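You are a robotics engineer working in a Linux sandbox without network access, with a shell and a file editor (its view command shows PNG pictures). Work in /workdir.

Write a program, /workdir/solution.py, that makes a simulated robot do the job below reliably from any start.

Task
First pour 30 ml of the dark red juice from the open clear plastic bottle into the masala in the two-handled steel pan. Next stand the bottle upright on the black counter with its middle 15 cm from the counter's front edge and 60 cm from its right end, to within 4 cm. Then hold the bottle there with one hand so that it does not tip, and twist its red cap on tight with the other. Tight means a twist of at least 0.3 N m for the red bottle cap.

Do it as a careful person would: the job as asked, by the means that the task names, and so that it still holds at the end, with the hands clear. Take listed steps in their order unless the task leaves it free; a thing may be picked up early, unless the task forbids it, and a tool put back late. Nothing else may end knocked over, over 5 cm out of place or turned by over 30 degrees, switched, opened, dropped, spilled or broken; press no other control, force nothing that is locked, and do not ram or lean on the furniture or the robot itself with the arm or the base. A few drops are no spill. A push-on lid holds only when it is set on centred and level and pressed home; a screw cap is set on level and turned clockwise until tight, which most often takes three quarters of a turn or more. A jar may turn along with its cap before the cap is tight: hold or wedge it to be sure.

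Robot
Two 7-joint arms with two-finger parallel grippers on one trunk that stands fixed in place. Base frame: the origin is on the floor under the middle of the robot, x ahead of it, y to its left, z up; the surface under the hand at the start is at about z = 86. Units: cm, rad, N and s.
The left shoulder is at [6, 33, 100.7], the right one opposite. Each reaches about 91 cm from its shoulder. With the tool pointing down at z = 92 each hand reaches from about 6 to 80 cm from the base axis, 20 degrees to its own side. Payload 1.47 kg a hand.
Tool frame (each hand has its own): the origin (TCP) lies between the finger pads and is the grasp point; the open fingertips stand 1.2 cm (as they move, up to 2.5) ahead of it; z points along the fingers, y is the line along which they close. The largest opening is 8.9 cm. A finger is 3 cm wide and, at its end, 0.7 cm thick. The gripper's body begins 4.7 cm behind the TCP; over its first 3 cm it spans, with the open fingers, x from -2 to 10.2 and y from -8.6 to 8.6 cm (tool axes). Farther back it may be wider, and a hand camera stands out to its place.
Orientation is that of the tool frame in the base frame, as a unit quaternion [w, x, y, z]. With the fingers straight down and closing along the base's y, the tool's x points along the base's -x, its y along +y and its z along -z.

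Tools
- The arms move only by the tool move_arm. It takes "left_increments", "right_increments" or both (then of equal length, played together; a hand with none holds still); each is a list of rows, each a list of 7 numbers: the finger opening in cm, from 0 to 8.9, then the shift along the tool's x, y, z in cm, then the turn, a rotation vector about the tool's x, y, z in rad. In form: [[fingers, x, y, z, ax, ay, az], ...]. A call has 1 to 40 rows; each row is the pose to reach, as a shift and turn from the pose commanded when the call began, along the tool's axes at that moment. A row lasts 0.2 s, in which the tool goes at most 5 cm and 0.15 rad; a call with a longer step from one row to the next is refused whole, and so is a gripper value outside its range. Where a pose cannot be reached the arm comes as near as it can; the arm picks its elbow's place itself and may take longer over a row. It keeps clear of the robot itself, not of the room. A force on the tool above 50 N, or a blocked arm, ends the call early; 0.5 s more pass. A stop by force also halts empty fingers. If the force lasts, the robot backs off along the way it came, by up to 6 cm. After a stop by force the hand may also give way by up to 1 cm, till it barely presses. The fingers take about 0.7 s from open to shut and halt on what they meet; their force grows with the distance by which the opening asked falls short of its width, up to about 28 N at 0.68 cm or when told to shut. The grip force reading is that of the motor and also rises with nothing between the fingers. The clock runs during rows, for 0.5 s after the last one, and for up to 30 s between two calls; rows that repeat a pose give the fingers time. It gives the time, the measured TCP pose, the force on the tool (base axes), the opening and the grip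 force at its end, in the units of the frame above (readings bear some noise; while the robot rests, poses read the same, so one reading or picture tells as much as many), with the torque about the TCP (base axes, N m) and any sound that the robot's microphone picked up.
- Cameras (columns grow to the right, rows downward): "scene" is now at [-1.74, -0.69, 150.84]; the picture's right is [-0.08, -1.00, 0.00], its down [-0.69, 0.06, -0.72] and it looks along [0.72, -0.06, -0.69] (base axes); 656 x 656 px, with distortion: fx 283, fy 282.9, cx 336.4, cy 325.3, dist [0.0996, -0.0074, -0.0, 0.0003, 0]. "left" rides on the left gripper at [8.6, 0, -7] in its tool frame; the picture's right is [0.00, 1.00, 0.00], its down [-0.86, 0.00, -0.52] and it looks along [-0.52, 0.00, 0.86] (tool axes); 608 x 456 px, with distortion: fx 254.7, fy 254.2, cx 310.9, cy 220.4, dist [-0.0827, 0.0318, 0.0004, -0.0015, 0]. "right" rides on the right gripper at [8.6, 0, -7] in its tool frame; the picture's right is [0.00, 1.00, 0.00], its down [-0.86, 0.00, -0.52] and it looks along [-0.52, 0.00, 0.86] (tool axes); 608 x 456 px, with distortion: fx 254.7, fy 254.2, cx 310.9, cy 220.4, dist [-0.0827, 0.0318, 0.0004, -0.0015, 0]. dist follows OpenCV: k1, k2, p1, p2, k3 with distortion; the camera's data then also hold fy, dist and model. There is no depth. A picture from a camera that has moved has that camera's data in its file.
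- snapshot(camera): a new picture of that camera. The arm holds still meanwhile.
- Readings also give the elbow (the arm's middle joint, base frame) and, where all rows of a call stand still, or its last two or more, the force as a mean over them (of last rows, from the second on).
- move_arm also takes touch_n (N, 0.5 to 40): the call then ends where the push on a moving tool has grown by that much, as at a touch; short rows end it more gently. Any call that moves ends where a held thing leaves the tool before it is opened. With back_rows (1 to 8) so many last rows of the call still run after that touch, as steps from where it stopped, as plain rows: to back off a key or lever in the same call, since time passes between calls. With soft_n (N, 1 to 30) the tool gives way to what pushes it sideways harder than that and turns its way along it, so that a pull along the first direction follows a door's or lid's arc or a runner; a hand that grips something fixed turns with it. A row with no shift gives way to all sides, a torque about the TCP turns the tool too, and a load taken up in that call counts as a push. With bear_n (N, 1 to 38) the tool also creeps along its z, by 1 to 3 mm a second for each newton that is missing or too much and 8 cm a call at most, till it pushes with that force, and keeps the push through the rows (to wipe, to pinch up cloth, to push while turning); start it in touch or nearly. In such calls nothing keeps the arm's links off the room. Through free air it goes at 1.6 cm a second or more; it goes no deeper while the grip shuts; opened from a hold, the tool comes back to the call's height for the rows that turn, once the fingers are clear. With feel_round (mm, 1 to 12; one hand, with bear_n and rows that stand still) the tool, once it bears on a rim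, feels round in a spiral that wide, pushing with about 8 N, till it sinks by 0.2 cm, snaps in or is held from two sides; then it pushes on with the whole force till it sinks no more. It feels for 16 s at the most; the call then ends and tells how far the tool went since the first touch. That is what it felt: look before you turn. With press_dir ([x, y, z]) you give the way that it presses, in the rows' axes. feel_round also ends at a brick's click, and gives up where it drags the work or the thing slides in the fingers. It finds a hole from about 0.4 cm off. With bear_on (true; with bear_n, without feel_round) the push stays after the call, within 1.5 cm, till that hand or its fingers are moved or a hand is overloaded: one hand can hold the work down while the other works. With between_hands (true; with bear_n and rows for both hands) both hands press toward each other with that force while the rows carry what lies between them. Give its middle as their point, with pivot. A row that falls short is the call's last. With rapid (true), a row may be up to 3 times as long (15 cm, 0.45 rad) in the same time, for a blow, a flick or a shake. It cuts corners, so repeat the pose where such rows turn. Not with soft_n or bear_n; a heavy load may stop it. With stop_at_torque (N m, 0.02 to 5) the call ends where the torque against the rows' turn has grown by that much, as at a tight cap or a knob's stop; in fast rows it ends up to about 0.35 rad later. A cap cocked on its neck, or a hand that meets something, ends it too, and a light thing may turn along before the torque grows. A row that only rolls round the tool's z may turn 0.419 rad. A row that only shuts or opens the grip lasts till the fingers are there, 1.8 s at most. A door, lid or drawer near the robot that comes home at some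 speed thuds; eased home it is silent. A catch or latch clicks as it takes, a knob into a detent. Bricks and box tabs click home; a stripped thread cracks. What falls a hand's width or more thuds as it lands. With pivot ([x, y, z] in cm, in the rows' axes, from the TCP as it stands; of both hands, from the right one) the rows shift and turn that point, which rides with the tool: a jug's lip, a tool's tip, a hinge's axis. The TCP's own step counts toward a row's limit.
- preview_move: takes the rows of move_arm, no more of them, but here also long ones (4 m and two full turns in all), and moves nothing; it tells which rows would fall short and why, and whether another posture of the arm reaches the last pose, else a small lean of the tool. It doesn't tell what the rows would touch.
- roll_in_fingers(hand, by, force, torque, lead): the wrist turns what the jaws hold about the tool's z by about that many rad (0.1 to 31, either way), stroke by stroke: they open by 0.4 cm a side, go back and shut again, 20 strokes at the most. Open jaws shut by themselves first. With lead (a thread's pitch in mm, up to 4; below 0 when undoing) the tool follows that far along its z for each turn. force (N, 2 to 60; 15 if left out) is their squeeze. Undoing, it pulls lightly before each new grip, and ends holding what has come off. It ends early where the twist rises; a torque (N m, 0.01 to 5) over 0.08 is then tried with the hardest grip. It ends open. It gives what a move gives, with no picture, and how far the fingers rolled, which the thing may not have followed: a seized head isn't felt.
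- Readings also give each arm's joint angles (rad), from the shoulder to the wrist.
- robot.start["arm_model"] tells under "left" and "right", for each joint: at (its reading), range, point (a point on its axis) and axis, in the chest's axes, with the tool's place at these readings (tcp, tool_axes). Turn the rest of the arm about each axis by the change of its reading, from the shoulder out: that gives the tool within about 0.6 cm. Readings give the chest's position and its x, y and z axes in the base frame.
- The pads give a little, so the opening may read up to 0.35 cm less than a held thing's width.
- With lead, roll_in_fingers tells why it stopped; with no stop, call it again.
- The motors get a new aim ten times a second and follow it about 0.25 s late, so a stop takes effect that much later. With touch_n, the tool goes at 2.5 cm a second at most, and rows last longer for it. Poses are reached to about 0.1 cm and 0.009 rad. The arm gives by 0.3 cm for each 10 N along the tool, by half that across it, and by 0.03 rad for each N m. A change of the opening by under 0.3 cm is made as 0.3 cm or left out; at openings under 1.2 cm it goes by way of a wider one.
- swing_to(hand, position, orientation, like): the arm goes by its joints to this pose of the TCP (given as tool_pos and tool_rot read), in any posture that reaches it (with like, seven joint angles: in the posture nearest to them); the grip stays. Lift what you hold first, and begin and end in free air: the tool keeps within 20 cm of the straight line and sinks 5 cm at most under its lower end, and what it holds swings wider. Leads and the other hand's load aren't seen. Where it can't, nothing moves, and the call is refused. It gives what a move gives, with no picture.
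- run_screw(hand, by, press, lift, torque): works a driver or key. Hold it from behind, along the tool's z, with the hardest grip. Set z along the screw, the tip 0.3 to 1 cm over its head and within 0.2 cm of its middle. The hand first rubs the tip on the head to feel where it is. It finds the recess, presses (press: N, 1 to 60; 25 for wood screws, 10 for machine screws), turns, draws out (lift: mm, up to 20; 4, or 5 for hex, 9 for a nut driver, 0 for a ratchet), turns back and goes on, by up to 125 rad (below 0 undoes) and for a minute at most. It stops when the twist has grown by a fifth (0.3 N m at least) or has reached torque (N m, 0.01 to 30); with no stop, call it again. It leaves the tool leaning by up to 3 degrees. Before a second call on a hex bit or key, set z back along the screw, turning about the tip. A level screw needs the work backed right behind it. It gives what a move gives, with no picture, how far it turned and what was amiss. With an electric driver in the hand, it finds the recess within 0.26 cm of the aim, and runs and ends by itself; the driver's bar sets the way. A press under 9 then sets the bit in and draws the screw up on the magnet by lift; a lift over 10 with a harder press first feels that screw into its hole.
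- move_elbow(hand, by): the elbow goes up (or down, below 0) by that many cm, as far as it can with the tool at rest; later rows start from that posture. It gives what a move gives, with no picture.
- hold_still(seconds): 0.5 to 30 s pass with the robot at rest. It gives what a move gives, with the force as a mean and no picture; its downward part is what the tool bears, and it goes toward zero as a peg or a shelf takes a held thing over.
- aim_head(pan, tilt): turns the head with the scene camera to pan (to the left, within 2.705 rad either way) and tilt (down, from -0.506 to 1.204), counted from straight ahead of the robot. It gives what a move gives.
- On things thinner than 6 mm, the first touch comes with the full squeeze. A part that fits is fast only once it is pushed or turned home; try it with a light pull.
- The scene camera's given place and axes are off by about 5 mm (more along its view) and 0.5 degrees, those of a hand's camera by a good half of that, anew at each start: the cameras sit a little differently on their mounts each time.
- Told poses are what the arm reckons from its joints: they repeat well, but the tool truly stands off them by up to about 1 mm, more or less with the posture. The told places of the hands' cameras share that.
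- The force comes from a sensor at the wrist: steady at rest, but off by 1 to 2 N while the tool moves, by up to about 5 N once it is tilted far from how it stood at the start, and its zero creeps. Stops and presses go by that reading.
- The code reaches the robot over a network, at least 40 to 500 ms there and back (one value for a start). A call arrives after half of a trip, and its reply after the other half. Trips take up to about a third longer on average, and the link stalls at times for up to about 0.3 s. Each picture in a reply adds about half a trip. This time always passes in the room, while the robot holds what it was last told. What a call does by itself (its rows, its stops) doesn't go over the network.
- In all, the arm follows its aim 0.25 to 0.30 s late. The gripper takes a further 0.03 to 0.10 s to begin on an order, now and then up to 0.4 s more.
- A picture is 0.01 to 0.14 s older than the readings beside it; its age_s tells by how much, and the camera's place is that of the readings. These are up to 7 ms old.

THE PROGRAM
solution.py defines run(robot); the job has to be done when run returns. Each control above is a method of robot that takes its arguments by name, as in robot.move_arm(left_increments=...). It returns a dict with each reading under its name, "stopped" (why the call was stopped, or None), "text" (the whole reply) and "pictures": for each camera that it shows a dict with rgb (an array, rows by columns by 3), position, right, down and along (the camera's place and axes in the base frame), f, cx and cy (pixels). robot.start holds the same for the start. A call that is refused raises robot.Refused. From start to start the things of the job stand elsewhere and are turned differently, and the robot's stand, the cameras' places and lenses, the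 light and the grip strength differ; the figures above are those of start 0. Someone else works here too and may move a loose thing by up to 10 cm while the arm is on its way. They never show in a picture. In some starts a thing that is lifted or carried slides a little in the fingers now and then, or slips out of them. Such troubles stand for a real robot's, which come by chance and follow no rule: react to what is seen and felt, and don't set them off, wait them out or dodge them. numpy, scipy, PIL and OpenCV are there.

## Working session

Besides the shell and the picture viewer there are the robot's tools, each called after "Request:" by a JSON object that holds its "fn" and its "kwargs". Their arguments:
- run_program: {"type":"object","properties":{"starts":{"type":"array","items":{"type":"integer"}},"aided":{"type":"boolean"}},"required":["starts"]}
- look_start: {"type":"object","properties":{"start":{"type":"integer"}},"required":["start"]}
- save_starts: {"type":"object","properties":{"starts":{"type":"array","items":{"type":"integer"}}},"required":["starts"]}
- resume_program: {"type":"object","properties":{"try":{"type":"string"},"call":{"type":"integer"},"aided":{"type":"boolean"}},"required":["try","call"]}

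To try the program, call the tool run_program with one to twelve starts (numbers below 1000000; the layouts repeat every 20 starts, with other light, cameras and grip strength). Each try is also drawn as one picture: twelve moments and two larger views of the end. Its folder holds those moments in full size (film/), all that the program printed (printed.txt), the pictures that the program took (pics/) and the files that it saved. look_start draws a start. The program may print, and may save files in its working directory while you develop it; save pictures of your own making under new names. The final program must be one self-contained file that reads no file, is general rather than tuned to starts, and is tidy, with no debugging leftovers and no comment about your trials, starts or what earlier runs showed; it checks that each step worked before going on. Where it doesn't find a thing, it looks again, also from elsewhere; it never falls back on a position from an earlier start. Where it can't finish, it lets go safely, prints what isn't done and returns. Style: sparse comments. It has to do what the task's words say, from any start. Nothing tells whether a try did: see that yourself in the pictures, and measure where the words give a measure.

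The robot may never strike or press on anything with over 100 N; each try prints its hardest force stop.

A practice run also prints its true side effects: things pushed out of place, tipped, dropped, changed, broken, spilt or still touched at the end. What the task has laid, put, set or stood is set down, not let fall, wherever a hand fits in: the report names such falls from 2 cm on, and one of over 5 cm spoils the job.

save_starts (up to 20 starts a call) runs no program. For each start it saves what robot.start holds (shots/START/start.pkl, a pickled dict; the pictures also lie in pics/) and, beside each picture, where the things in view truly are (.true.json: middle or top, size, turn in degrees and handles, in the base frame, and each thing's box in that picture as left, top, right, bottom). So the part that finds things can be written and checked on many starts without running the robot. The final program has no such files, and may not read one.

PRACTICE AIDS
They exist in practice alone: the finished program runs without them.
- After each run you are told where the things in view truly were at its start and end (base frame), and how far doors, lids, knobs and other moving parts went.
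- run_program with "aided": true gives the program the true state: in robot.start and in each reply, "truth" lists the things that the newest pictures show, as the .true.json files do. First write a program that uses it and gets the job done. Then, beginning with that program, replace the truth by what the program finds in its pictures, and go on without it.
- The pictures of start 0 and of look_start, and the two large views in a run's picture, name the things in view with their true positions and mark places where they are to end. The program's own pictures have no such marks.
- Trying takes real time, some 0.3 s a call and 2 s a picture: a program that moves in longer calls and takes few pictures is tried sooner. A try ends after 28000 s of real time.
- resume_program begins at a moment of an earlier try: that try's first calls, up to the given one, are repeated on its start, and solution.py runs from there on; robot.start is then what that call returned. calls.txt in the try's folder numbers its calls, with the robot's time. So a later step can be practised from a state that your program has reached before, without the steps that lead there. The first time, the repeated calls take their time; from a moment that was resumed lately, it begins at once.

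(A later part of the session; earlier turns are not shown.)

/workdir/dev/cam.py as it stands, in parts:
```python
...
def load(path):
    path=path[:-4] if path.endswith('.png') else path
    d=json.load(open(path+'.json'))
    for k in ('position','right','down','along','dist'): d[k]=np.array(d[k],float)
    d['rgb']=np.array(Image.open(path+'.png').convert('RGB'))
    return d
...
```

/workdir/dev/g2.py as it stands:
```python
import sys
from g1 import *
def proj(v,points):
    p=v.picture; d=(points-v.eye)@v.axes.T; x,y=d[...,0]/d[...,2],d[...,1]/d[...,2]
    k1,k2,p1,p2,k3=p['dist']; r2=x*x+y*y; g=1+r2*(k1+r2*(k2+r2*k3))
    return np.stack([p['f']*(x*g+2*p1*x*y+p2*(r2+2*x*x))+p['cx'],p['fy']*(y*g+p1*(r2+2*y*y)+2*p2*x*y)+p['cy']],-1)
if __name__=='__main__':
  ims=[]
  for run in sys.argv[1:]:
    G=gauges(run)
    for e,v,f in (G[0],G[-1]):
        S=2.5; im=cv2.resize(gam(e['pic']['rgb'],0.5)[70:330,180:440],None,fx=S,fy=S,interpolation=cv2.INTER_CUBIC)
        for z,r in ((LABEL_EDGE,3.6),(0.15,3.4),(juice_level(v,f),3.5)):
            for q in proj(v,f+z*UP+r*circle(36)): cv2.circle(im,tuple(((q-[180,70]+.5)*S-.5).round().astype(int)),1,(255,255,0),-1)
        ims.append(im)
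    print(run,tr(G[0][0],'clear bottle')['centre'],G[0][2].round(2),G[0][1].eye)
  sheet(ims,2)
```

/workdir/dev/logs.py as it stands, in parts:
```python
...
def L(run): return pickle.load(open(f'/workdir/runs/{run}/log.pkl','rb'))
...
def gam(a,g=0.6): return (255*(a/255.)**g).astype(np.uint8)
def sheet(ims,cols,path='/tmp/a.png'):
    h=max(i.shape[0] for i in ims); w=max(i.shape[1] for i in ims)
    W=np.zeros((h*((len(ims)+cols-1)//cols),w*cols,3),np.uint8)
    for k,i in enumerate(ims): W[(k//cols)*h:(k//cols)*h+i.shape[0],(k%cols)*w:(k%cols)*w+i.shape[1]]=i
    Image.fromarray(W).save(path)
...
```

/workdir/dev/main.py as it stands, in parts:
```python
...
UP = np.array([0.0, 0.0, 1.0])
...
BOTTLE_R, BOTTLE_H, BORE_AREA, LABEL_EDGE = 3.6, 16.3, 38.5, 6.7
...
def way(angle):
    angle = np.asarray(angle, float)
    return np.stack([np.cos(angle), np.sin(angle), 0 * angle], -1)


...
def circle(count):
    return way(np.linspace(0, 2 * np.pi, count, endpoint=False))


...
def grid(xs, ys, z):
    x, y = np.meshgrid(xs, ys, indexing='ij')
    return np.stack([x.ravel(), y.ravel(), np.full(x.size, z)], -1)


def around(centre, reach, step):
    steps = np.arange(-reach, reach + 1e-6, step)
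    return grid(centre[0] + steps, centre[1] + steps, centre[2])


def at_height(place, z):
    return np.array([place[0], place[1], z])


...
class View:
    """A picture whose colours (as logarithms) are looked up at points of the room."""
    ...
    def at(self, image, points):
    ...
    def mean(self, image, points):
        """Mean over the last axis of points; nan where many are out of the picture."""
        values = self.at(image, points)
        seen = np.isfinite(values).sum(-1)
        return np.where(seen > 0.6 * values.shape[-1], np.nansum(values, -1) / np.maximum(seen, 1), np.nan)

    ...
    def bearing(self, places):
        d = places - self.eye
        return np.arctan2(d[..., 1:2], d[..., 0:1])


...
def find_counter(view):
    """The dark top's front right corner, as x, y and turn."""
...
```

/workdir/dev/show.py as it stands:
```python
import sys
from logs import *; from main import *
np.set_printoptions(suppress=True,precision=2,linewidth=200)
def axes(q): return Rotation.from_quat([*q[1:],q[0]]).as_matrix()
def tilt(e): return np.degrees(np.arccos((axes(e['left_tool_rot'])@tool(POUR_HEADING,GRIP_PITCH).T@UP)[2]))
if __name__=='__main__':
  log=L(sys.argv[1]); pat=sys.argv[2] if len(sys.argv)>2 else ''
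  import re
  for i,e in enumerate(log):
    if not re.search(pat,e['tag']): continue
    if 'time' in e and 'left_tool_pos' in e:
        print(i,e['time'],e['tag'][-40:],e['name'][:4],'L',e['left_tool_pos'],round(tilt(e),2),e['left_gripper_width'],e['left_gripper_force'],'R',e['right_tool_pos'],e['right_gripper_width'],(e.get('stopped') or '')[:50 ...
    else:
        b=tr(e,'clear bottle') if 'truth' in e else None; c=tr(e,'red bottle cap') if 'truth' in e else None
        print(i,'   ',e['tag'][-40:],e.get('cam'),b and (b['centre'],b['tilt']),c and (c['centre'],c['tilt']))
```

```bash
cd /workdir/dev; python show.py 017_start2424 2>/dev/null | awk '{print $1,$2,$3,$4,$5,$6,$7,$8}' | cut -c1-110 | sed -n '5,75p' | awk 'NR%1==0' | cut -c1-100; python - <<'E'
from show import *
for run in ('017_start1818','017_start1313','017_start2222'):
  log=L(run); k=[i for i,e in enumerate(log) if e['name']=='roll_in_fingers'][0]
  for i,e in list(enumerate(log))[k-1:]:
    if 'right_tool_pos' in e:
        A=axes(e['right_tool_rot']); print(i,e['tag'][-35:],e['right_tool_pos'],round(np.degrees(np.arctan2(-A[1,0],-A[0,0]))),round(np.degrees(np.arcsin(-A[2,2]))),e['right_joint angles'],e['right_elbow'])
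print([ (j['range']) for j in __import__('pickle').load(open('/workdir/shots/0/start.pkl','rb'))['arm_model']['right']['joints']] if 0 else '')
E
```

```text
4 survey/search_pan/search scene None None   
5 survey/search_bottle/search scene None None   
6 11.7 leave_bottle/go_to_height/move move L [38.0, 35.99, 114.01]
7 13.5 grasp_bottle/approach_bottle/move move L [35.93, 19.38, 114.04]
8 14.8 grasp_bottle/approach_bottle/move move L [36.13, 18.45, 108.65]
9 lift_bottle/grasp_bottle/approach_bottle left None None   
10 17.2 grasp_bottle/approach_bottle/move move L [35.9, 8.83, 97.02]
11 lift_bottle/grasp_bottle/approach_bottle left None None   
12 19.2 grasp_bottle/approach_bottle/move move L [36.13, 0.37, 94.61]
13 lift_bottle/grasp_bottle/approach_bottle left None None   
14 21.8 leave_bottle/go_to_height/move move L [36.13, 0.4, 114.09]
15 23.9 _bottle/approach_bottle/swing_left_aside swin L [37.98, 36.06, 114.0]
16 approach_bottle/search_bottle/search scene None None   
17 25.7 leave_bottle/go_to_height/move move L [38.01, 36.04, 113.97]
18 27.5 grasp_bottle/approach_bottle/move move L [35.87, 19.35, 113.96]
19 28.9 grasp_bottle/approach_bottle/move move L [36.13, 18.37, 108.71]
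20 lift_bottle/grasp_bottle/approach_bottle left None None   
21 31.4 grasp_bottle/approach_bottle/move move L [35.63, 8.69, 96.98]
22 lift_bottle/grasp_bottle/approach_bottle left None None   
23 33.4 grasp_bottle/approach_bottle/move move L [36.2, 0.36, 94.73]
24 lift_bottle/grasp_bottle/approach_bottle left None None   
25 36.0 leave_bottle/go_to_height/move move L [36.11, 0.37, 114.02]
26 38.0 _bottle/approach_bottle/swing_left_aside swin L [37.97, 36.03, 114.02]
27 approach_bottle/search_bottle/search scene None None   
28 39.8 leave_bottle/go_to_height/move move L [37.99, 36.01, 114.01]
29 41.6 grasp_bottle/approach_bottle/move move L [35.98, 19.35, 113.99]
30 42.9 grasp_bottle/approach_bottle/move move L [36.14, 18.44, 108.78]
31 lift_bottle/grasp_bottle/approach_bottle left None None   
32 45.3 grasp_bottle/approach_bottle/move move L [35.94, 8.64, 96.9]
33 lift_bottle/grasp_bottle/approach_bottle left None None   
34 47.3 grasp_bottle/approach_bottle/move move L [36.18, 0.45, 94.77]
35 lift_bottle/grasp_bottle/approach_bottle left None None   
36 49.9 leave_bottle/go_to_height/move move L [36.17, 0.39, 113.99]
37 52.0 _bottle/approach_bottle/swing_left_aside swin L [37.98, 36.02, 113.98]
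38 approach_bottle/search_bottle/search scene None None   
39 53.8 leave_bottle/go_to_height/move move L [38.01, 35.97, 113.98]
40 55.5 grasp_bottle/approach_bottle/move move L [35.88, 19.63, 114.07]
41 56.9 grasp_bottle/approach_bottle/move move L [36.06, 18.59, 108.69]
42 lift_bottle/grasp_bottle/approach_bottle left None None   
43 59.3 grasp_bottle/approach_bottle/move move L [35.86, 8.88, 96.92]
44 lift_bottle/grasp_bottle/approach_bottle left None None   
45 61.3 grasp_bottle/approach_bottle/move move L [36.15, 0.44, 94.67]
46 lift_bottle/grasp_bottle/approach_bottle left None None   
47 63.9 leave_bottle/go_to_height/move move L [36.13, 0.4, 114.07]
48 66.8 _bottle/approach_bottle/swing_left_aside swin L [38.0, 35.92, 113.97]
49 approach_bottle/search_bottle/search scene None None   
50 69.4 leave_bottle/go_to_height/move move L [37.99, 35.93, 113.97]
51 71.1 grasp_bottle/approach_bottle/move move L [36.04, 19.65, 113.96]
52 72.5 grasp_bottle/approach_bottle/move move L [36.07, 18.63, 108.73]
53 lift_bottle/grasp_bottle/approach_bottle left None None   
54 74.8 grasp_bottle/approach_bottle/move move L [35.77, 8.55, 96.97]
55 lift_bottle/grasp_bottle/approach_bottle left None None   
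56 76.8 grasp_bottle/approach_bottle/move move L [36.32, 0.49, 94.83]
57 lift_bottle/grasp_bottle/approach_bottle left None None   
58 79.5 grasp_bottle/approach_bottle/move move L [36.06, -6.5, 94.65]
59 lift_bottle/grasp_bottle/approach_bottle left None None   
60 81.4 lift_bottle/grasp_bottle/move move L [36.81, -6.98, 94.72]
61 83.7 grasp_bottle/grip/release move L [36.81, -6.95, 94.88]
62 85.1 stand_bottle/lift_bottle/move move L [36.76, -7.11, 96.06]
63 86.4 stand_bottle/lift_bottle/move move L [36.72, -7.0, 102.65]
64 88.5 gauge/stand_bottle/move move L [48.89, 6.14, 98.76]
65 92.0 gauge/stand_bottle/move move L [48.89, 6.06, 94.86]
66 93.7 stand_bottle/let_bottle_go/release move L [48.89, 6.06, 94.86]
67 95.6 stand_bottle/let_bottle_go/wait hold L [48.89, 6.06, 94.86]
68 96.7 gauge/stand_bottle/move move L [48.79, 6.18, 94.73]
69 99.2 pour/gauge/wait hold L [48.79, 6.17, 94.71]
70 pour/gauge left None None   
71 102.3 pour/gauge/wait hold L [48.79, 6.17, 94.71]
72 pour/gauge left None None   
73 bring_over_pan/lift_bottle/grasp_bottle left None None   
74 105.0 lift_bottle/grasp_bottle/move move L [48.99, 5.92, 94.73]
98 stand_and_close/twist_cap/move [48.12, 3.84, 103.92] -70 90 [2.958, -0.599, -1.864, 1.445, -0.567, 1.511, -0.843] [24.39, -31.29, 124.11]
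99 stand_and_close/twist_cap [48.12, 3.81, 103.56] 171 90 [2.915, -0.667, -1.765, 1.459, -0.654, 1.532, 1.286] [25.6, -32.2, 123.1]
101 stand_and_close/release [48.12, 3.81, 103.56] 171 90 [2.915, -0.667, -1.765, 1.459, -0.654, 1.532, 1.286] [25.6, -32.2, 123.1]
102 stand_and_close/right_to/move [48.17, 3.7, 112.3] 171 89 [3.06, -0.791, -1.567, 1.115, -0.848, 1.878, 1.319] [27.22, -29.51, 121.3]
103 hands_clear/clear_right/release [48.15, 3.73, 112.31] 171 90 [3.065, -0.791, -1.569, 1.11, -0.848, 1.881, 1.318] [27.21, -29.4, 121.31]
104 clear_right/right_to/move [48.13, 3.71, 112.52] 171 90 [3.072, -0.789, -1.573, 1.1, -0.848, 1.887, 1.316] [27.11, -29.2, 121.3]
105 clear_left/let_bottle_go/release [48.14, 3.71, 112.51] 171 90 [3.072, -0.789, -1.573, 1.1, -0.848, 1.887, 1.316] [27.11, -29.2, 121.3]
106 clear_left/let_bottle_go/wait [48.14, 3.71, 112.52] 171 90 [3.072, -0.789, -1.573, 1.1, -0.848, 1.887, 1.316] [27.11, -29.2, 121.3]
107 clear_left/leave_bottle/move [48.16, 3.69, 112.51] 171 90 [3.07, -0.789, -1.573, 1.1, -0.848, 1.887, 1.316] [27.11, -29.2, 121.3]
108 leave_bottle/go_to_height/move [48.16, 3.68, 112.51] 171 90 [3.07, -0.789, -1.573, 1.101, -0.848, 1.887, 1.314] [27.11, -29.2, 121.3]
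95 stand_and_close/twist_cap/move [44.21, 1.88, 103.89] -70 90 [2.724, -0.475, -1.702, 1.66, -0.475, 1.428, -0.843] [20.9, -33.91, 126.4]
96 stand_and_close/twist_cap [44.22, 2.08, 103.62] 168 90 [2.747, -0.475, -1.723, 1.655, -0.476, 1.428, 1.281] [21.0, -33.61, 126.4]
98 stand_and_close/release [44.21, 2.08, 103.62] 168 90 [2.747, -0.475, -1.723, 1.655, -0.476, 1.428, 1.281] [21.0, -33.61, 126.4]
99 stand_and_close/right_to/move [44.29, 2.0, 116.02] -100 90 [2.978, -0.679, -1.524, 1.157, -0.73, 1.92, -0.223] [24.8, -30.8, 123.59]
100 hands_clear/clear_right/release [44.29, 1.99, 116.01] -100 90 [2.978, -0.679, -1.525, 1.157, -0.73, 1.92, -0.222] [24.8, -30.79, 123.7]
101 clear_right/right_to/move [42.23, -31.98, 120.03] 0 72 [2.365, -1.089, -0.801, 1.18, -0.848, 2.616, -2.065] [26.0, -47.28, 117.49]
102 clear_left/let_bottle_go/release [42.23, -31.97, 120.02] 0 72 [2.367, -1.087, -0.803, 1.18, -0.85, 2.616, -2.063] [26.01, -47.29, 117.6]
103 clear_left/let_bottle_go/wait [42.23, -31.98, 120.02] 0 72 [2.367, -1.087, -0.803, 1.18, -0.85, 2.616, -2.063] [26.01, -47.29, 117.6]
104 clear_left/leave_bottle/move [42.23, -31.98, 120.02] 0 72 [2.367, -1.087, -0.803, 1.18, -0.848, 2.616, -2.063] [26.01, -47.29, 117.6]
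105 leave_bottle/go_to_height/move [42.23, -31.98, 120.02] 0 72 [2.367, -1.087, -0.803, 1.18, -0.848, 2.616, -2.063] [25.88, -47.29, 117.62]
93 stand_and_close/twist_cap/move [48.42, -2.7, 103.94] -70 90 [2.735, -0.335, -1.929, 1.646, -0.321, 1.386, -1.073] [18.39, -32.99, 127.8]
94 stand_and_close/twist_cap [48.53, -2.64, 103.67] 170 89 [2.634, -0.489, -1.73, 1.642, -0.478, 1.428, 1.126] [21.19, -35.5, 126.21]
96 stand_and_close/release [48.53, -2.63, 103.67] 170 89 [2.634, -0.489, -1.73, 1.642, -0.478, 1.426, 1.126] [21.19, -35.5, 126.21]
97 stand_and_close/right_to/move [48.54, -2.68, 115.96] -100 90 [2.88, -0.684, -1.541, 1.136, -0.735, 1.923, -0.349] [25.09, -32.7, 123.5]
98 hands_clear/clear_right/release [48.54, -2.69, 115.94] -100 90 [2.88, -0.684, -1.541, 1.136, -0.735, 1.923, -0.347] [25.09, -32.7, 123.5]
99 clear_right/right_to/move [42.05, -32.06, 120.05] 0 72 [2.313, -1.056, -0.841, 1.204, -0.808, 2.571, -2.103] [25.0, -47.92, 118.18]
100 clear_left/let_bottle_go/release [42.05, -32.01, 120.05] 0 72 [2.314, -1.054, -0.843, 1.204, -0.808, 2.573, -2.101] [24.99, -47.82, 118.19]
101 clear_left/let_bottle_go/wait [42.05, -32.01, 120.05] 0 72 [2.314, -1.054, -0.843, 1.204, -0.808, 2.573, -2.101] [24.99, -47.82, 118.19]
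102 clear_left/leave_bottle/move [42.05, -32.01, 120.05] 0 72 [2.314, -1.054, -0.843, 1.203, -0.808, 2.573, -2.101] [24.99, -47.82, 118.19]
103 leave_bottle/go_to_height/move [42.05, -32.01, 120.05] 0 72 [2.314, -1.054, -0.843, 1.204, -0.808, 2.573, -2.101] [24.99, -47.82, 118.19]
```

```bash
cd /workdir/dev; cat kin.py; python - <<'E'
from show import *
import pickle
s=pickle.load(open('/workdir/shots/0/start.pkl','rb')); print(s['arm_model']['right'])
log=L('017_start1818'); prev=None
for i,e in enumerate(log[:99]):
    if 'right_tool_pos' in e and (prev is None or np.abs(np.array(e['right_joint angles'])-prev).max()>0.08):
        prev=np.array(e['right_joint angles'])
        A=axes(e['right_tool_rot']); print(i,e['tag'][-35:],e['right_tool_pos'],round(np.degrees(np.arctan2(-A[1,0],-A[0,0]))),prev,e['right_elbow'])
log=L('017_start2424')
sheet([gam(log[k]['pic']['rgb'],0.7) for k in (11,13,46,57)],2)
E
```

```text
import pickle, numpy as np
from lib0 import *
S=pickle.load(open('/workdir/shots/0/start.pkl','rb'))
CH=np.array([0,0,100.7])
def fk(h,q):
    m=S['arm_model'][h]
    R=np.eye(3); t=np.zeros(3); pts=[]; axs=[]
    for i in range(7):
        p=R@np.array(m['point'][i])+t; a=R@np.array(m['axis'][i]); a/=np.linalg.norm(a)
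        pts.append(p+CH); axs.append(a)
        Q=Rot.from_rotvec(a*(q[i]-m['at'][i])).as_matrix()
        R=Q@R; t=Q@(t-p)+p
    return R@np.array(m['tcp'])+t+CH, R@np.array(m['tool_axes']).T, np.array(pts), np.array(axs)
def ik(h,p,R,q0,it=200):
    q=np.array(q0,float); lim=np.array(S['arm_model'][h]['range'])
    for k in range(it):
        P,Q,pts,axs=fk(h,q)
        e=np.r_[(p-P)/30,Rot.from_matrix(R@Q.T).as_rotvec()]
        if np.linalg.norm(e)<1e-4: return q
        J=np.vstack([np.cross(axs,P-pts).T/30,axs.T])
        dq=J.T@np.linalg.solve(J@J.T+1e-3*np.eye(6),e)
        q=np.clip(q+dq*min(1,0.3/np.abs(dq).max()),lim[:,0],lim[:,1])
    return None
def under(heading,pitch):
    return frame(heading,pitch)@np.diag([-1,-1,1])
def show(h,p,R,n=40):
    rng=np.random.default_rng(0); lim=np.array(S['arm_model'][h]['range']); out=[]
    for k in range(n):
        q=ik(h,np.array(p,float),R,rng.uniform(lim[:,0],lim[:,1])*0.7)
        if q is not None:
            pts=fk(h,q)[2]; out.append((pts[3][2],q,pts))
    out.sort(key=lambda o:-o[0])
    for e,q,pts in out[:10]: print(np.round(q,2),'elb',np.round(pts[3]),'wr',np.round(pts[4]))
if __name__=='__main__':
    np.set_printoptions(suppress=True,linewidth=150)
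    print(fk('left',[1.424, -1.105, -1.232, 2.948, 0.927, 0.089, -2.105])[:3])
    print(fk('right',[2.021, -1.747, -1.447, 2.971, 0.682, -0.651, -2.173])[:3])
    for p,hd in [([36.8,10.9,95],-90),([51.7,12,95],-50),([44,-3,95],-65)]:
        print(p,hd); show('left',p,under(D(hd),D(25)))
{'at': [0.99065, -0.30665, -0.31521, 1.70868, -0.09477, 1.72369, -2.46563], 'range': [[-3.05433, 3.05433], [-2.02458, 2.05949], [-3.05433, 3.05433], [-0.05236, 3.15905], [-3.05433, 3.05433], [-1.65806, 3.10669], [-3.05433, 3.05433]], 'point': [[6.0, -33.0, 0.0], [6.0, -33.0, 0.0], [1.15, -40.4, 27.93], [5.12, -37.31, 29.44], [31.09, -17.48, 42.31], [31.09, -17.48, 42.31], [37.03, -12.72, 32.62]], 'axis': [[0.0, 0.0, 1.0], [-0.8364, 0.5481, 0.0], [-0.1654, -0.2525, 0.9534], [-0.6332, 0.7683, 0.0936], [0.7716, 0.6174, 0.1532], [-0.6247, 0.7808, 0.0001], [0.0006, 0.0006, -1.0]], 'slides': [False, False, False, False, False, False, False], 'tcp': [37.03, -12.71, 17.64], 'tool_axes': [[-1.0, 0.0011, -0.0006], [0.0011, 1.0, 0.0006], [0.0006, 0.0006, -1.0]]}
0 survey/right_to/move [41.94, -32.02, 119.99] 0 [ 1.5  -0.06 -1.41  1.33 -0.04  2.13 -3.06] [11.1, -34.4, 129.99]
56 approach_cap/right_to/move [47.9, -10.84, 114.0] -20 [ 1.47  0.03 -1.01  1.52  0.03  1.6  -2.33] [10.8, -29.79, 129.9]
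57 take_cap/approach_cap/move [47.84, -10.53, 102.02] -20 [ 1.45 -0.02 -0.95  1.9  -0.02  1.25 -2.29] [10.51, -31.01, 130.09]
59 take_cap/approach_cap/move [47.94, -11.74, 93.08] -20 [ 1.52  0.09 -1.07  2.1   0.09  1.   -2.39] [10.91, -28.19, 129.7]
62 take_cap/approach_cap/move [48.07, -11.67, 88.67] -20 [ 1.45  0.2  -1.01  2.15  0.22  0.9  -2.48] [11.41, -25.21, 128.89]
65 stand_and_close/take_cap/move [48.02, -11.59, 88.72] -110 [ 1.7   0.34 -1.3   2.15  0.41  0.94 -1.05] [9.5, -21.3, 127.82]
69 take_cap/go_to_height/move [48.11, -11.58, 110.0] -110 [ 2.03  0.23 -1.71  1.67  0.23  1.5  -0.93] [8.12, -25.49, 129.39]
70 stand_and_close/take_cap/move [48.66, -17.07, 112.05] -25 [ 2.31  0.15 -2.05  1.67  0.13  1.54 -2.45] [8.12, -28.41, 130.02]
85 stand_and_close/find_neck/move [48.49, 3.01, 108.95] 20 [ 3.02 -0.55 -1.93  1.29 -0.52  1.63 -2.48] [23.21, -30.09, 124.79]
89 stand_and_close/find_neck/move [48.05, 4.17, 109.07] -70 [ 3.06 -0.58 -1.91  1.26 -0.55  1.66 -0.87] [23.91, -29.41, 124.21]
92 stand_and_close/seat_cap/move [48.22, 4.02, 106.04] -70 [ 3.   -0.59 -1.89  1.37 -0.56  1.57 -0.86] [24.1, -30.51, 124.2]
95 stand_and_close/seat_cap [48.13, 3.85, 103.93] -70 [ 2.95 -0.59 -1.86  1.45 -0.57  1.5  -0.84] [24.2, -31.4, 124.21]
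```

View /tmp/a.png

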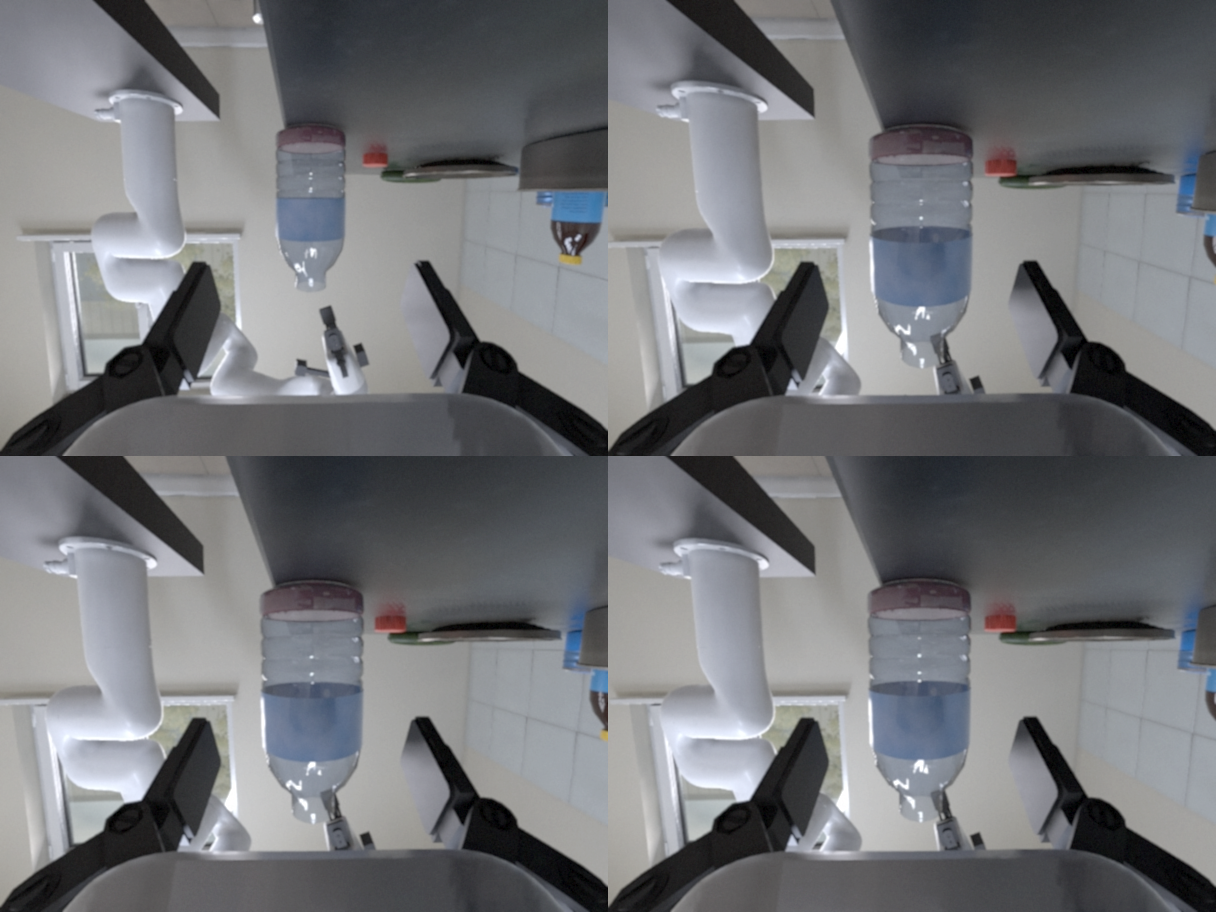

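```bash
cd /workdir/dev; cat > f1.py <<'E'
import sys,glob,os
from show import *
def signs(view,p):
    blue, pink = view.b - view.r, view.r - view.g
    def band(p, heights, radius=BOTTLE_R):
        facing = way(view.bearing(p) + np.pi + np.linspace(-1.1, 1.1, 7))
        return np.concatenate([p[:, None] + radius * facing + z * UP for z in heights], 1)
    def beside(p, heights):
        side = way(view.bearing(p) + np.pi / 2)
        return np.concatenate([p[:, None] + k * side + z * UP for z in heights for k in (-5.6, -4.8, 4.8, 5.6)], 1)
    label = band(p, (7.2, 8.7, 10.2))
    label_blue, juice_pink = view.mean(blue, label), view.mean(pink, band(p, (0.5, 0.9, 1.3), 3.3))
    over_waist = label_blue - view.mean(blue, band(p, (4.5, 5.8)))
    floor = np.concatenate([beside(p, (0.5, 1.2)), band(p, (0,), 4.5)], 1)
    return np.array([over_waist,label_blue - view.mean(blue, beside(p, (7.5, 10))),juice_pink - view.mean(pink, floor),juice_pink - view.mean(pink, label)])
def sc(s):
    s=s.copy(); s[0]=np.minimum(s[0],1.5-2*s[0]); s=np.clip(s,1e-3,0.5); return (s.prod(0)**.25+s.min(0))/2
if __name__=='__main__':
  for p in sorted(sum([glob.glob(f'/workdir/runs/{a}*') for a in sys.argv[1:]],[])):
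    run=os.path.basename(p); log=L(run); o=[]
    k=[i for i,e in enumerate(log) if e['tag'].endswith('grip/release')][0]
    foot=at_height(log[k]['left_tool_pos'],86)
    for e in [log[5]]+[e for e in log[:k] if e.get('cam')=='left'][:3]:
        v=View(e['pic']); P=around(foot,3,0.25); S=signs(v,P); j=np.nanargmax(sc(S)); o.append(f"{sc(S)[j]:.2f} "+str(S[:,j].round(2)))
    print(run[4:],*o)
E
python f1.py 012 017 2>/dev/null
```

```text
start101 0.26 [0.38 0.21 0.32 0.43] 0.40 [0.38 0.79 0.37 0.53] 0.36 [0.32 0.46 0.32 0.51] 0.29 [0.29 0.39 0.25 0.43]
start1010 0.31 [0.38 0.27 0.37 0.44] 0.39 [0.4  0.68 0.36 0.58] 0.32 [0.36 0.5  0.25 0.5 ] 0.25 [0.34 0.44 0.18 0.42]
start1111 0.24 [0.35 0.19 0.32 0.4 ] 0.39 [0.4  0.76 0.35 0.54] 0.35 [0.34 0.49 0.31 0.52] 0.30 [0.33 0.44 0.25 0.44]
start1212 0.35 [0.41 0.32 0.37 0.47] 0.40 [0.37 0.51 0.37 0.56] 0.34 [0.33 0.46 0.3  0.48] 0.27 [0.32 0.46 0.21 0.41]
start202 0.28 [0.37 0.24 0.31 0.4 ] 0.38 [0.4  0.8  0.33 0.54] 0.33 [0.34 0.46 0.27 0.49] 0.26 [0.3  0.44 0.19 0.4 ]
start303 0.31 [0.46 0.26 0.32 0.44] 0.40 [0.43 0.56 0.36 0.56] 0.37 [0.38 0.47 0.33 0.52] 0.32 [0.37 0.5  0.25 0.46]
start404 0.26 [0.41 0.21 0.27 0.39] 0.33 [0.32 0.45 0.29 0.46] 0.27 [0.26 0.39 0.22 0.39] 0.19 [0.24 0.37 0.13 0.34]
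start505 0.30 [0.46 0.25 0.32 0.42] 0.38 [0.41 0.73 0.34 0.53] 0.35 [0.35 0.47 0.3  0.49] 0.31 [0.33 0.43 0.27 0.46]
start606 0.27 [0.49 0.21 0.29 0.38] 0.42 [0.39 0.5  0.39 0.54] 0.33 [0.31 0.37 0.31 0.47] 0.29 [0.28 0.38 0.25 0.41]
start707 0.31 [0.47 0.25 0.34 0.47] 0.40 [0.37 0.62 0.37 0.54] 0.35 [0.33 0.44 0.32 0.5 ] 0.30 [0.27 0.42 0.26 0.43]
start808 0.32 [0.48 0.26 0.36 0.48] 0.37 [0.34 0.63 0.34 0.48] 0.30 [0.28 0.37 0.27 0.42] 0.25 [0.26 0.37 0.21 0.36]
start909 0.32 [0.44 0.24 0.43 0.55] 0.43 [0.41 0.54 0.43 0.59] 0.34 [0.36 0.3  0.35 0.53] 0.31 [0.28 0.39 0.29 0.45]
start1313 0.35 [0.46 0.31 0.36 0.47] 0.40 [0.38 0.49 0.37 0.54] 0.36 [0.34 0.48 0.32 0.51] 0.29 [0.34 0.48 0.23 0.45]
start1414 0.25 [0.38 0.18 0.35 0.39] 0.39 [0.38 0.54 0.35 0.52] 0.32 [0.34 0.48 0.27 0.46] 0.26 [0.33 0.45 0.19 0.39]
start1515 0.21 [0.45 0.11 0.4  0.48] 0.41 [0.38 0.51 0.4  0.53] 0.31 [0.32 0.29 0.29 0.47] 0.29 [0.26 0.42 0.25 0.41]
start1616 0.24 [0.35 0.2  0.24 0.34] 0.38 [0.4  0.58 0.34 0.55] 0.31 [0.34 0.47 0.25 0.46] 0.26 [0.33 0.48 0.19 0.4 ]
start1717 0.25 [0.4  0.19 0.33 0.4 ] 0.37 [0.43 0.57 0.31 0.55] 0.32 [0.38 0.52 0.24 0.49] 0.22 [0.31 0.44 0.15 0.39]
start1818 0.30 [0.45 0.25 0.32 0.43] 0.42 [0.4  0.51 0.39 0.57] 0.38 [0.36 0.46 0.34 0.54] 0.31 [0.34 0.45 0.25 0.47]
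start1919 0.27 [0.42 0.2  0.35 0.43] 0.37 [0.41 0.54 0.32 0.51] 0.26 [0.27 0.34 0.22 0.4 ] 0.25 [0.23 0.25 0.23 0.43]
start2020 0.30 [0.37 0.28 0.29 0.38] 0.39 [0.36 0.5  0.36 0.52] 0.33 [0.31 0.43 0.3  0.46] 0.26 [0.25 0.36 0.23 0.38]
start2121 0.28 [0.42 0.22 0.34 0.43] 0.39 [0.36 0.78 0.35 0.5 ] 0.35 [0.32 0.45 0.31 0.49] 0.29 [0.28 0.41 0.25 0.42]
start2222 0.30 [0.43 0.25 0.34 0.43] 0.37 [0.41 0.79 0.32 0.53] 0.31 [0.34 0.47 0.25 0.48] 0.28 [0.31 0.43 0.23 0.43]
start2323 0.31 [0.44 0.25 0.33 0.45] 0.40 [0.42 0.54 0.36 0.55] 0.36 [0.33 0.45 0.33 0.5 ] 0.29 [0.28 0.4  0.25 0.41]
start2424 0.24 [0.37 0.19 0.29 0.4 ] 0.36 [0.33 0.46 0.32 0.49] 0.28 [0.28 0.41 0.24 0.42] 0.16 [0.22 0.37 0.1  0.34]
```

```bash
cd /workdir/dev; cat > f2.py <<'E'
from f1 import *
import pickle
def signs2(view,p):
    blue, pink = view.b - view.r, view.r - view.g
    def band(p, heights, radius=BOTTLE_R):
        facing = way(view.bearing(p) + np.pi + np.linspace(-1.1, 1.1, 7))
        return np.concatenate([p[:, None] + radius * facing + z * UP for z in heights], 1)
    def beside(p, heights):
        side = way(view.bearing(p) + np.pi / 2)
        return np.concatenate([p[:, None] + k * side + z * UP for z in heights for k in (-5.6, -4.8, 4.8, 5.6)], 1)
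    def med(im,P): return np.nanmedian(view.at(im,P),-1)
    label = band(p, (7.2, 8.7, 10.2))
    label_blue, juice_pink = view.mean(blue, label), view.mean(pink, band(p, (0.5, 0.9, 1.3), 3.3))
    over_waist = label_blue - view.mean(blue, band(p, (4.5, 5.8)))
    floor = np.concatenate([beside(p, (0.5, 1.2)), band(p, (0,), 4.5)], 1)
    return np.array([over_waist,label_blue - med(blue, beside(p, (7.5, 10))),juice_pink - med(pink, floor),juice_pink - view.mean(pink, label)])
import warnings; warnings.simplefilter('ignore')
res=[]
for p in sorted(sum([glob.glob(f'/workdir/runs/{a}*') for a in sys.argv[1:]],[])):
    run=os.path.basename(p); log=L(run); o=[]
    k=[i for i,e in enumerate(log) if e['tag'].endswith('grip/release')][0]
    foot=at_height(log[k]['left_tool_pos'],86)
    for n,e in enumerate([log[5]]+[e for e in log[:k] if e.get('cam')=='left'][:3]):
        v=View(e['pic']); W=around(foot,13,1.0) if n else grid(np.arange(26,76.),np.arange(-66,55.),86.)
        W=W[(np.hypot(*(W-foot)[:,:2].T)>7)&(np.hypot(*(W-v.eye)[:,:2].T)>7.2)]
        o.append([[np.nanmax(sc(f(v,P))) for P in (around(foot,3,0.5),W)] for f in (signs,signs2)])
    res.append(o)
R=np.array(res)
for n,name in enumerate(('scene','25','16','8')):
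    for m in (0,1): print(name,m,'true',np.sort(R[:,n,m,0])[:6].round(2),'false',np.sort(R[:,n,m,1])[-6:].round(2))
E
python f2.py 011 012 017
```

```text
scene 0 true [0.2  0.21 0.23 0.23 0.24 0.24] false [0.15 0.15 0.16 0.17 0.18 0.19]
scene 1 true [0.2  0.24 0.24 0.24 0.24 0.24] false [0.14 0.15 0.15 0.15 0.18 0.2 ]
25 0 true [0.33 0.34 0.35 0.37 0.37 0.37] false [0.07 0.08 0.08 0.09 0.1  0.1 ]
25 1 true [0.33 0.34 0.35 0.37 0.37 0.37] false [0.1  0.11 0.11 0.11 0.11 0.13]
16 0 true [0.26 0.27 0.27 0.29 0.3  0.31] false [0.1  0.1  0.11 0.11 0.14 0.14]
16 1 true [0.27 0.28 0.3  0.3  0.31 0.31] false [0.18 0.18 0.18 0.19 0.22 0.26]
8 0 true [0.16 0.19 0.19 0.21 0.25 0.25] false [0.12 0.13 0.15 0.15 0.16 0.17]
8 1 true [0.22 0.22 0.23 0.24 0.25 0.26] false [0.18 0.18 0.18 0.2  0.2  0.23]
```

```bash
cd /workdir/dev; cat > f3.py <<'E'
from f1 import *
from g2 import proj
import warnings; warnings.simplefilter('ignore')
out=[]
for p in sorted(sum([glob.glob(f'/workdir/runs/{a}*') for a in sys.argv[1:]],[])):
    run=os.path.basename(p); log=L(run)
    k=[i for i,e in enumerate(log) if e['tag'].endswith('grip/release')][0]
    foot=at_height(log[k]['left_tool_pos'],86)
    v=View(log[5]['pic']); c=find_counter(View(log[3]['pic']))
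    W=grid(np.arange(1,42.),np.arange(1,115.),86.)+[c[0],c[1],0]; far=np.hypot(*(W-foot)[:,:2].T)>7
    S=signs(v,W); s=np.nan_to_num(sc(S)); j=np.argmax(s*far); t=np.argmax(s*~far)
    out.append((s[t]-s[j],run,s[t].round(2),S[:,t].round(2),s[j].round(2),(W[j]-[c[0],c[1],0]).round(),(W[j]-foot).round(),S[:,j].round(2),v,W[j],W[t]))
out.sort(key=lambda o:o[0]); ims=[]
for o in out[:8]: print(*o[1:8])
for o in out[:2]:
    v=o[8]; im=gam(v.picture['rgb'],0.7).copy()
    for P,col in ((o[9],(255,0,0)),(o[10],(0,255,0))):
        for z in (0,8.7): cv2.circle(im,tuple(proj(v,P+z*UP).astype(int)),3,col,-1)
    ims.append(im)
sheet(ims,2)
E
python f3.py 011 012 017
```

```text
011_start17 0.18 [0.31 0.14 0.21 0.27] 0.12 [17. 42. 86.] [ 13. -16.   0.] [0.19 0.04 0.42 0.67]
017_start1414 0.2 [0.23 0.14 0.35 0.39] 0.12 [16. 42. 86.] [  7. -30.   0.] [0.09 0.06 0.42 0.67]
017_start1616 0.2 [0.2  0.18 0.26 0.32] 0.13 [17. 43. 86.] [ 13. -34.   0.] [0.11 0.06 0.48 0.74]
017_start1515 0.2 [0.42 0.1  0.4  0.49] 0.11 [16. 42. 86.] [ -4. -32.   0.] [0.06 0.05 0.46 0.69]
011_start15 0.22 [0.45 0.14 0.33 0.4 ] 0.13 [16. 42. 86.] [ -4. -33.   0.] [0.14 0.06 0.46 0.7 ]
011_start19 0.26 [0.36 0.2  0.35 0.43] 0.17 [ 1. 63. 86.] [-6.  6.  0.] [0.15 0.19 0.15 0.3 ]
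017_start2424 0.24 [0.38 0.19 0.25 0.37] 0.14 [17. 44. 86.] [ 14. -17.   0.] [0.15 0.06 0.47 0.72]
012_start1111 0.24 [0.4  0.19 0.29 0.36] 0.14 [19. 48. 86.] [  5. -23.   0.] [0.2  0.06 0.41 0.65]
```

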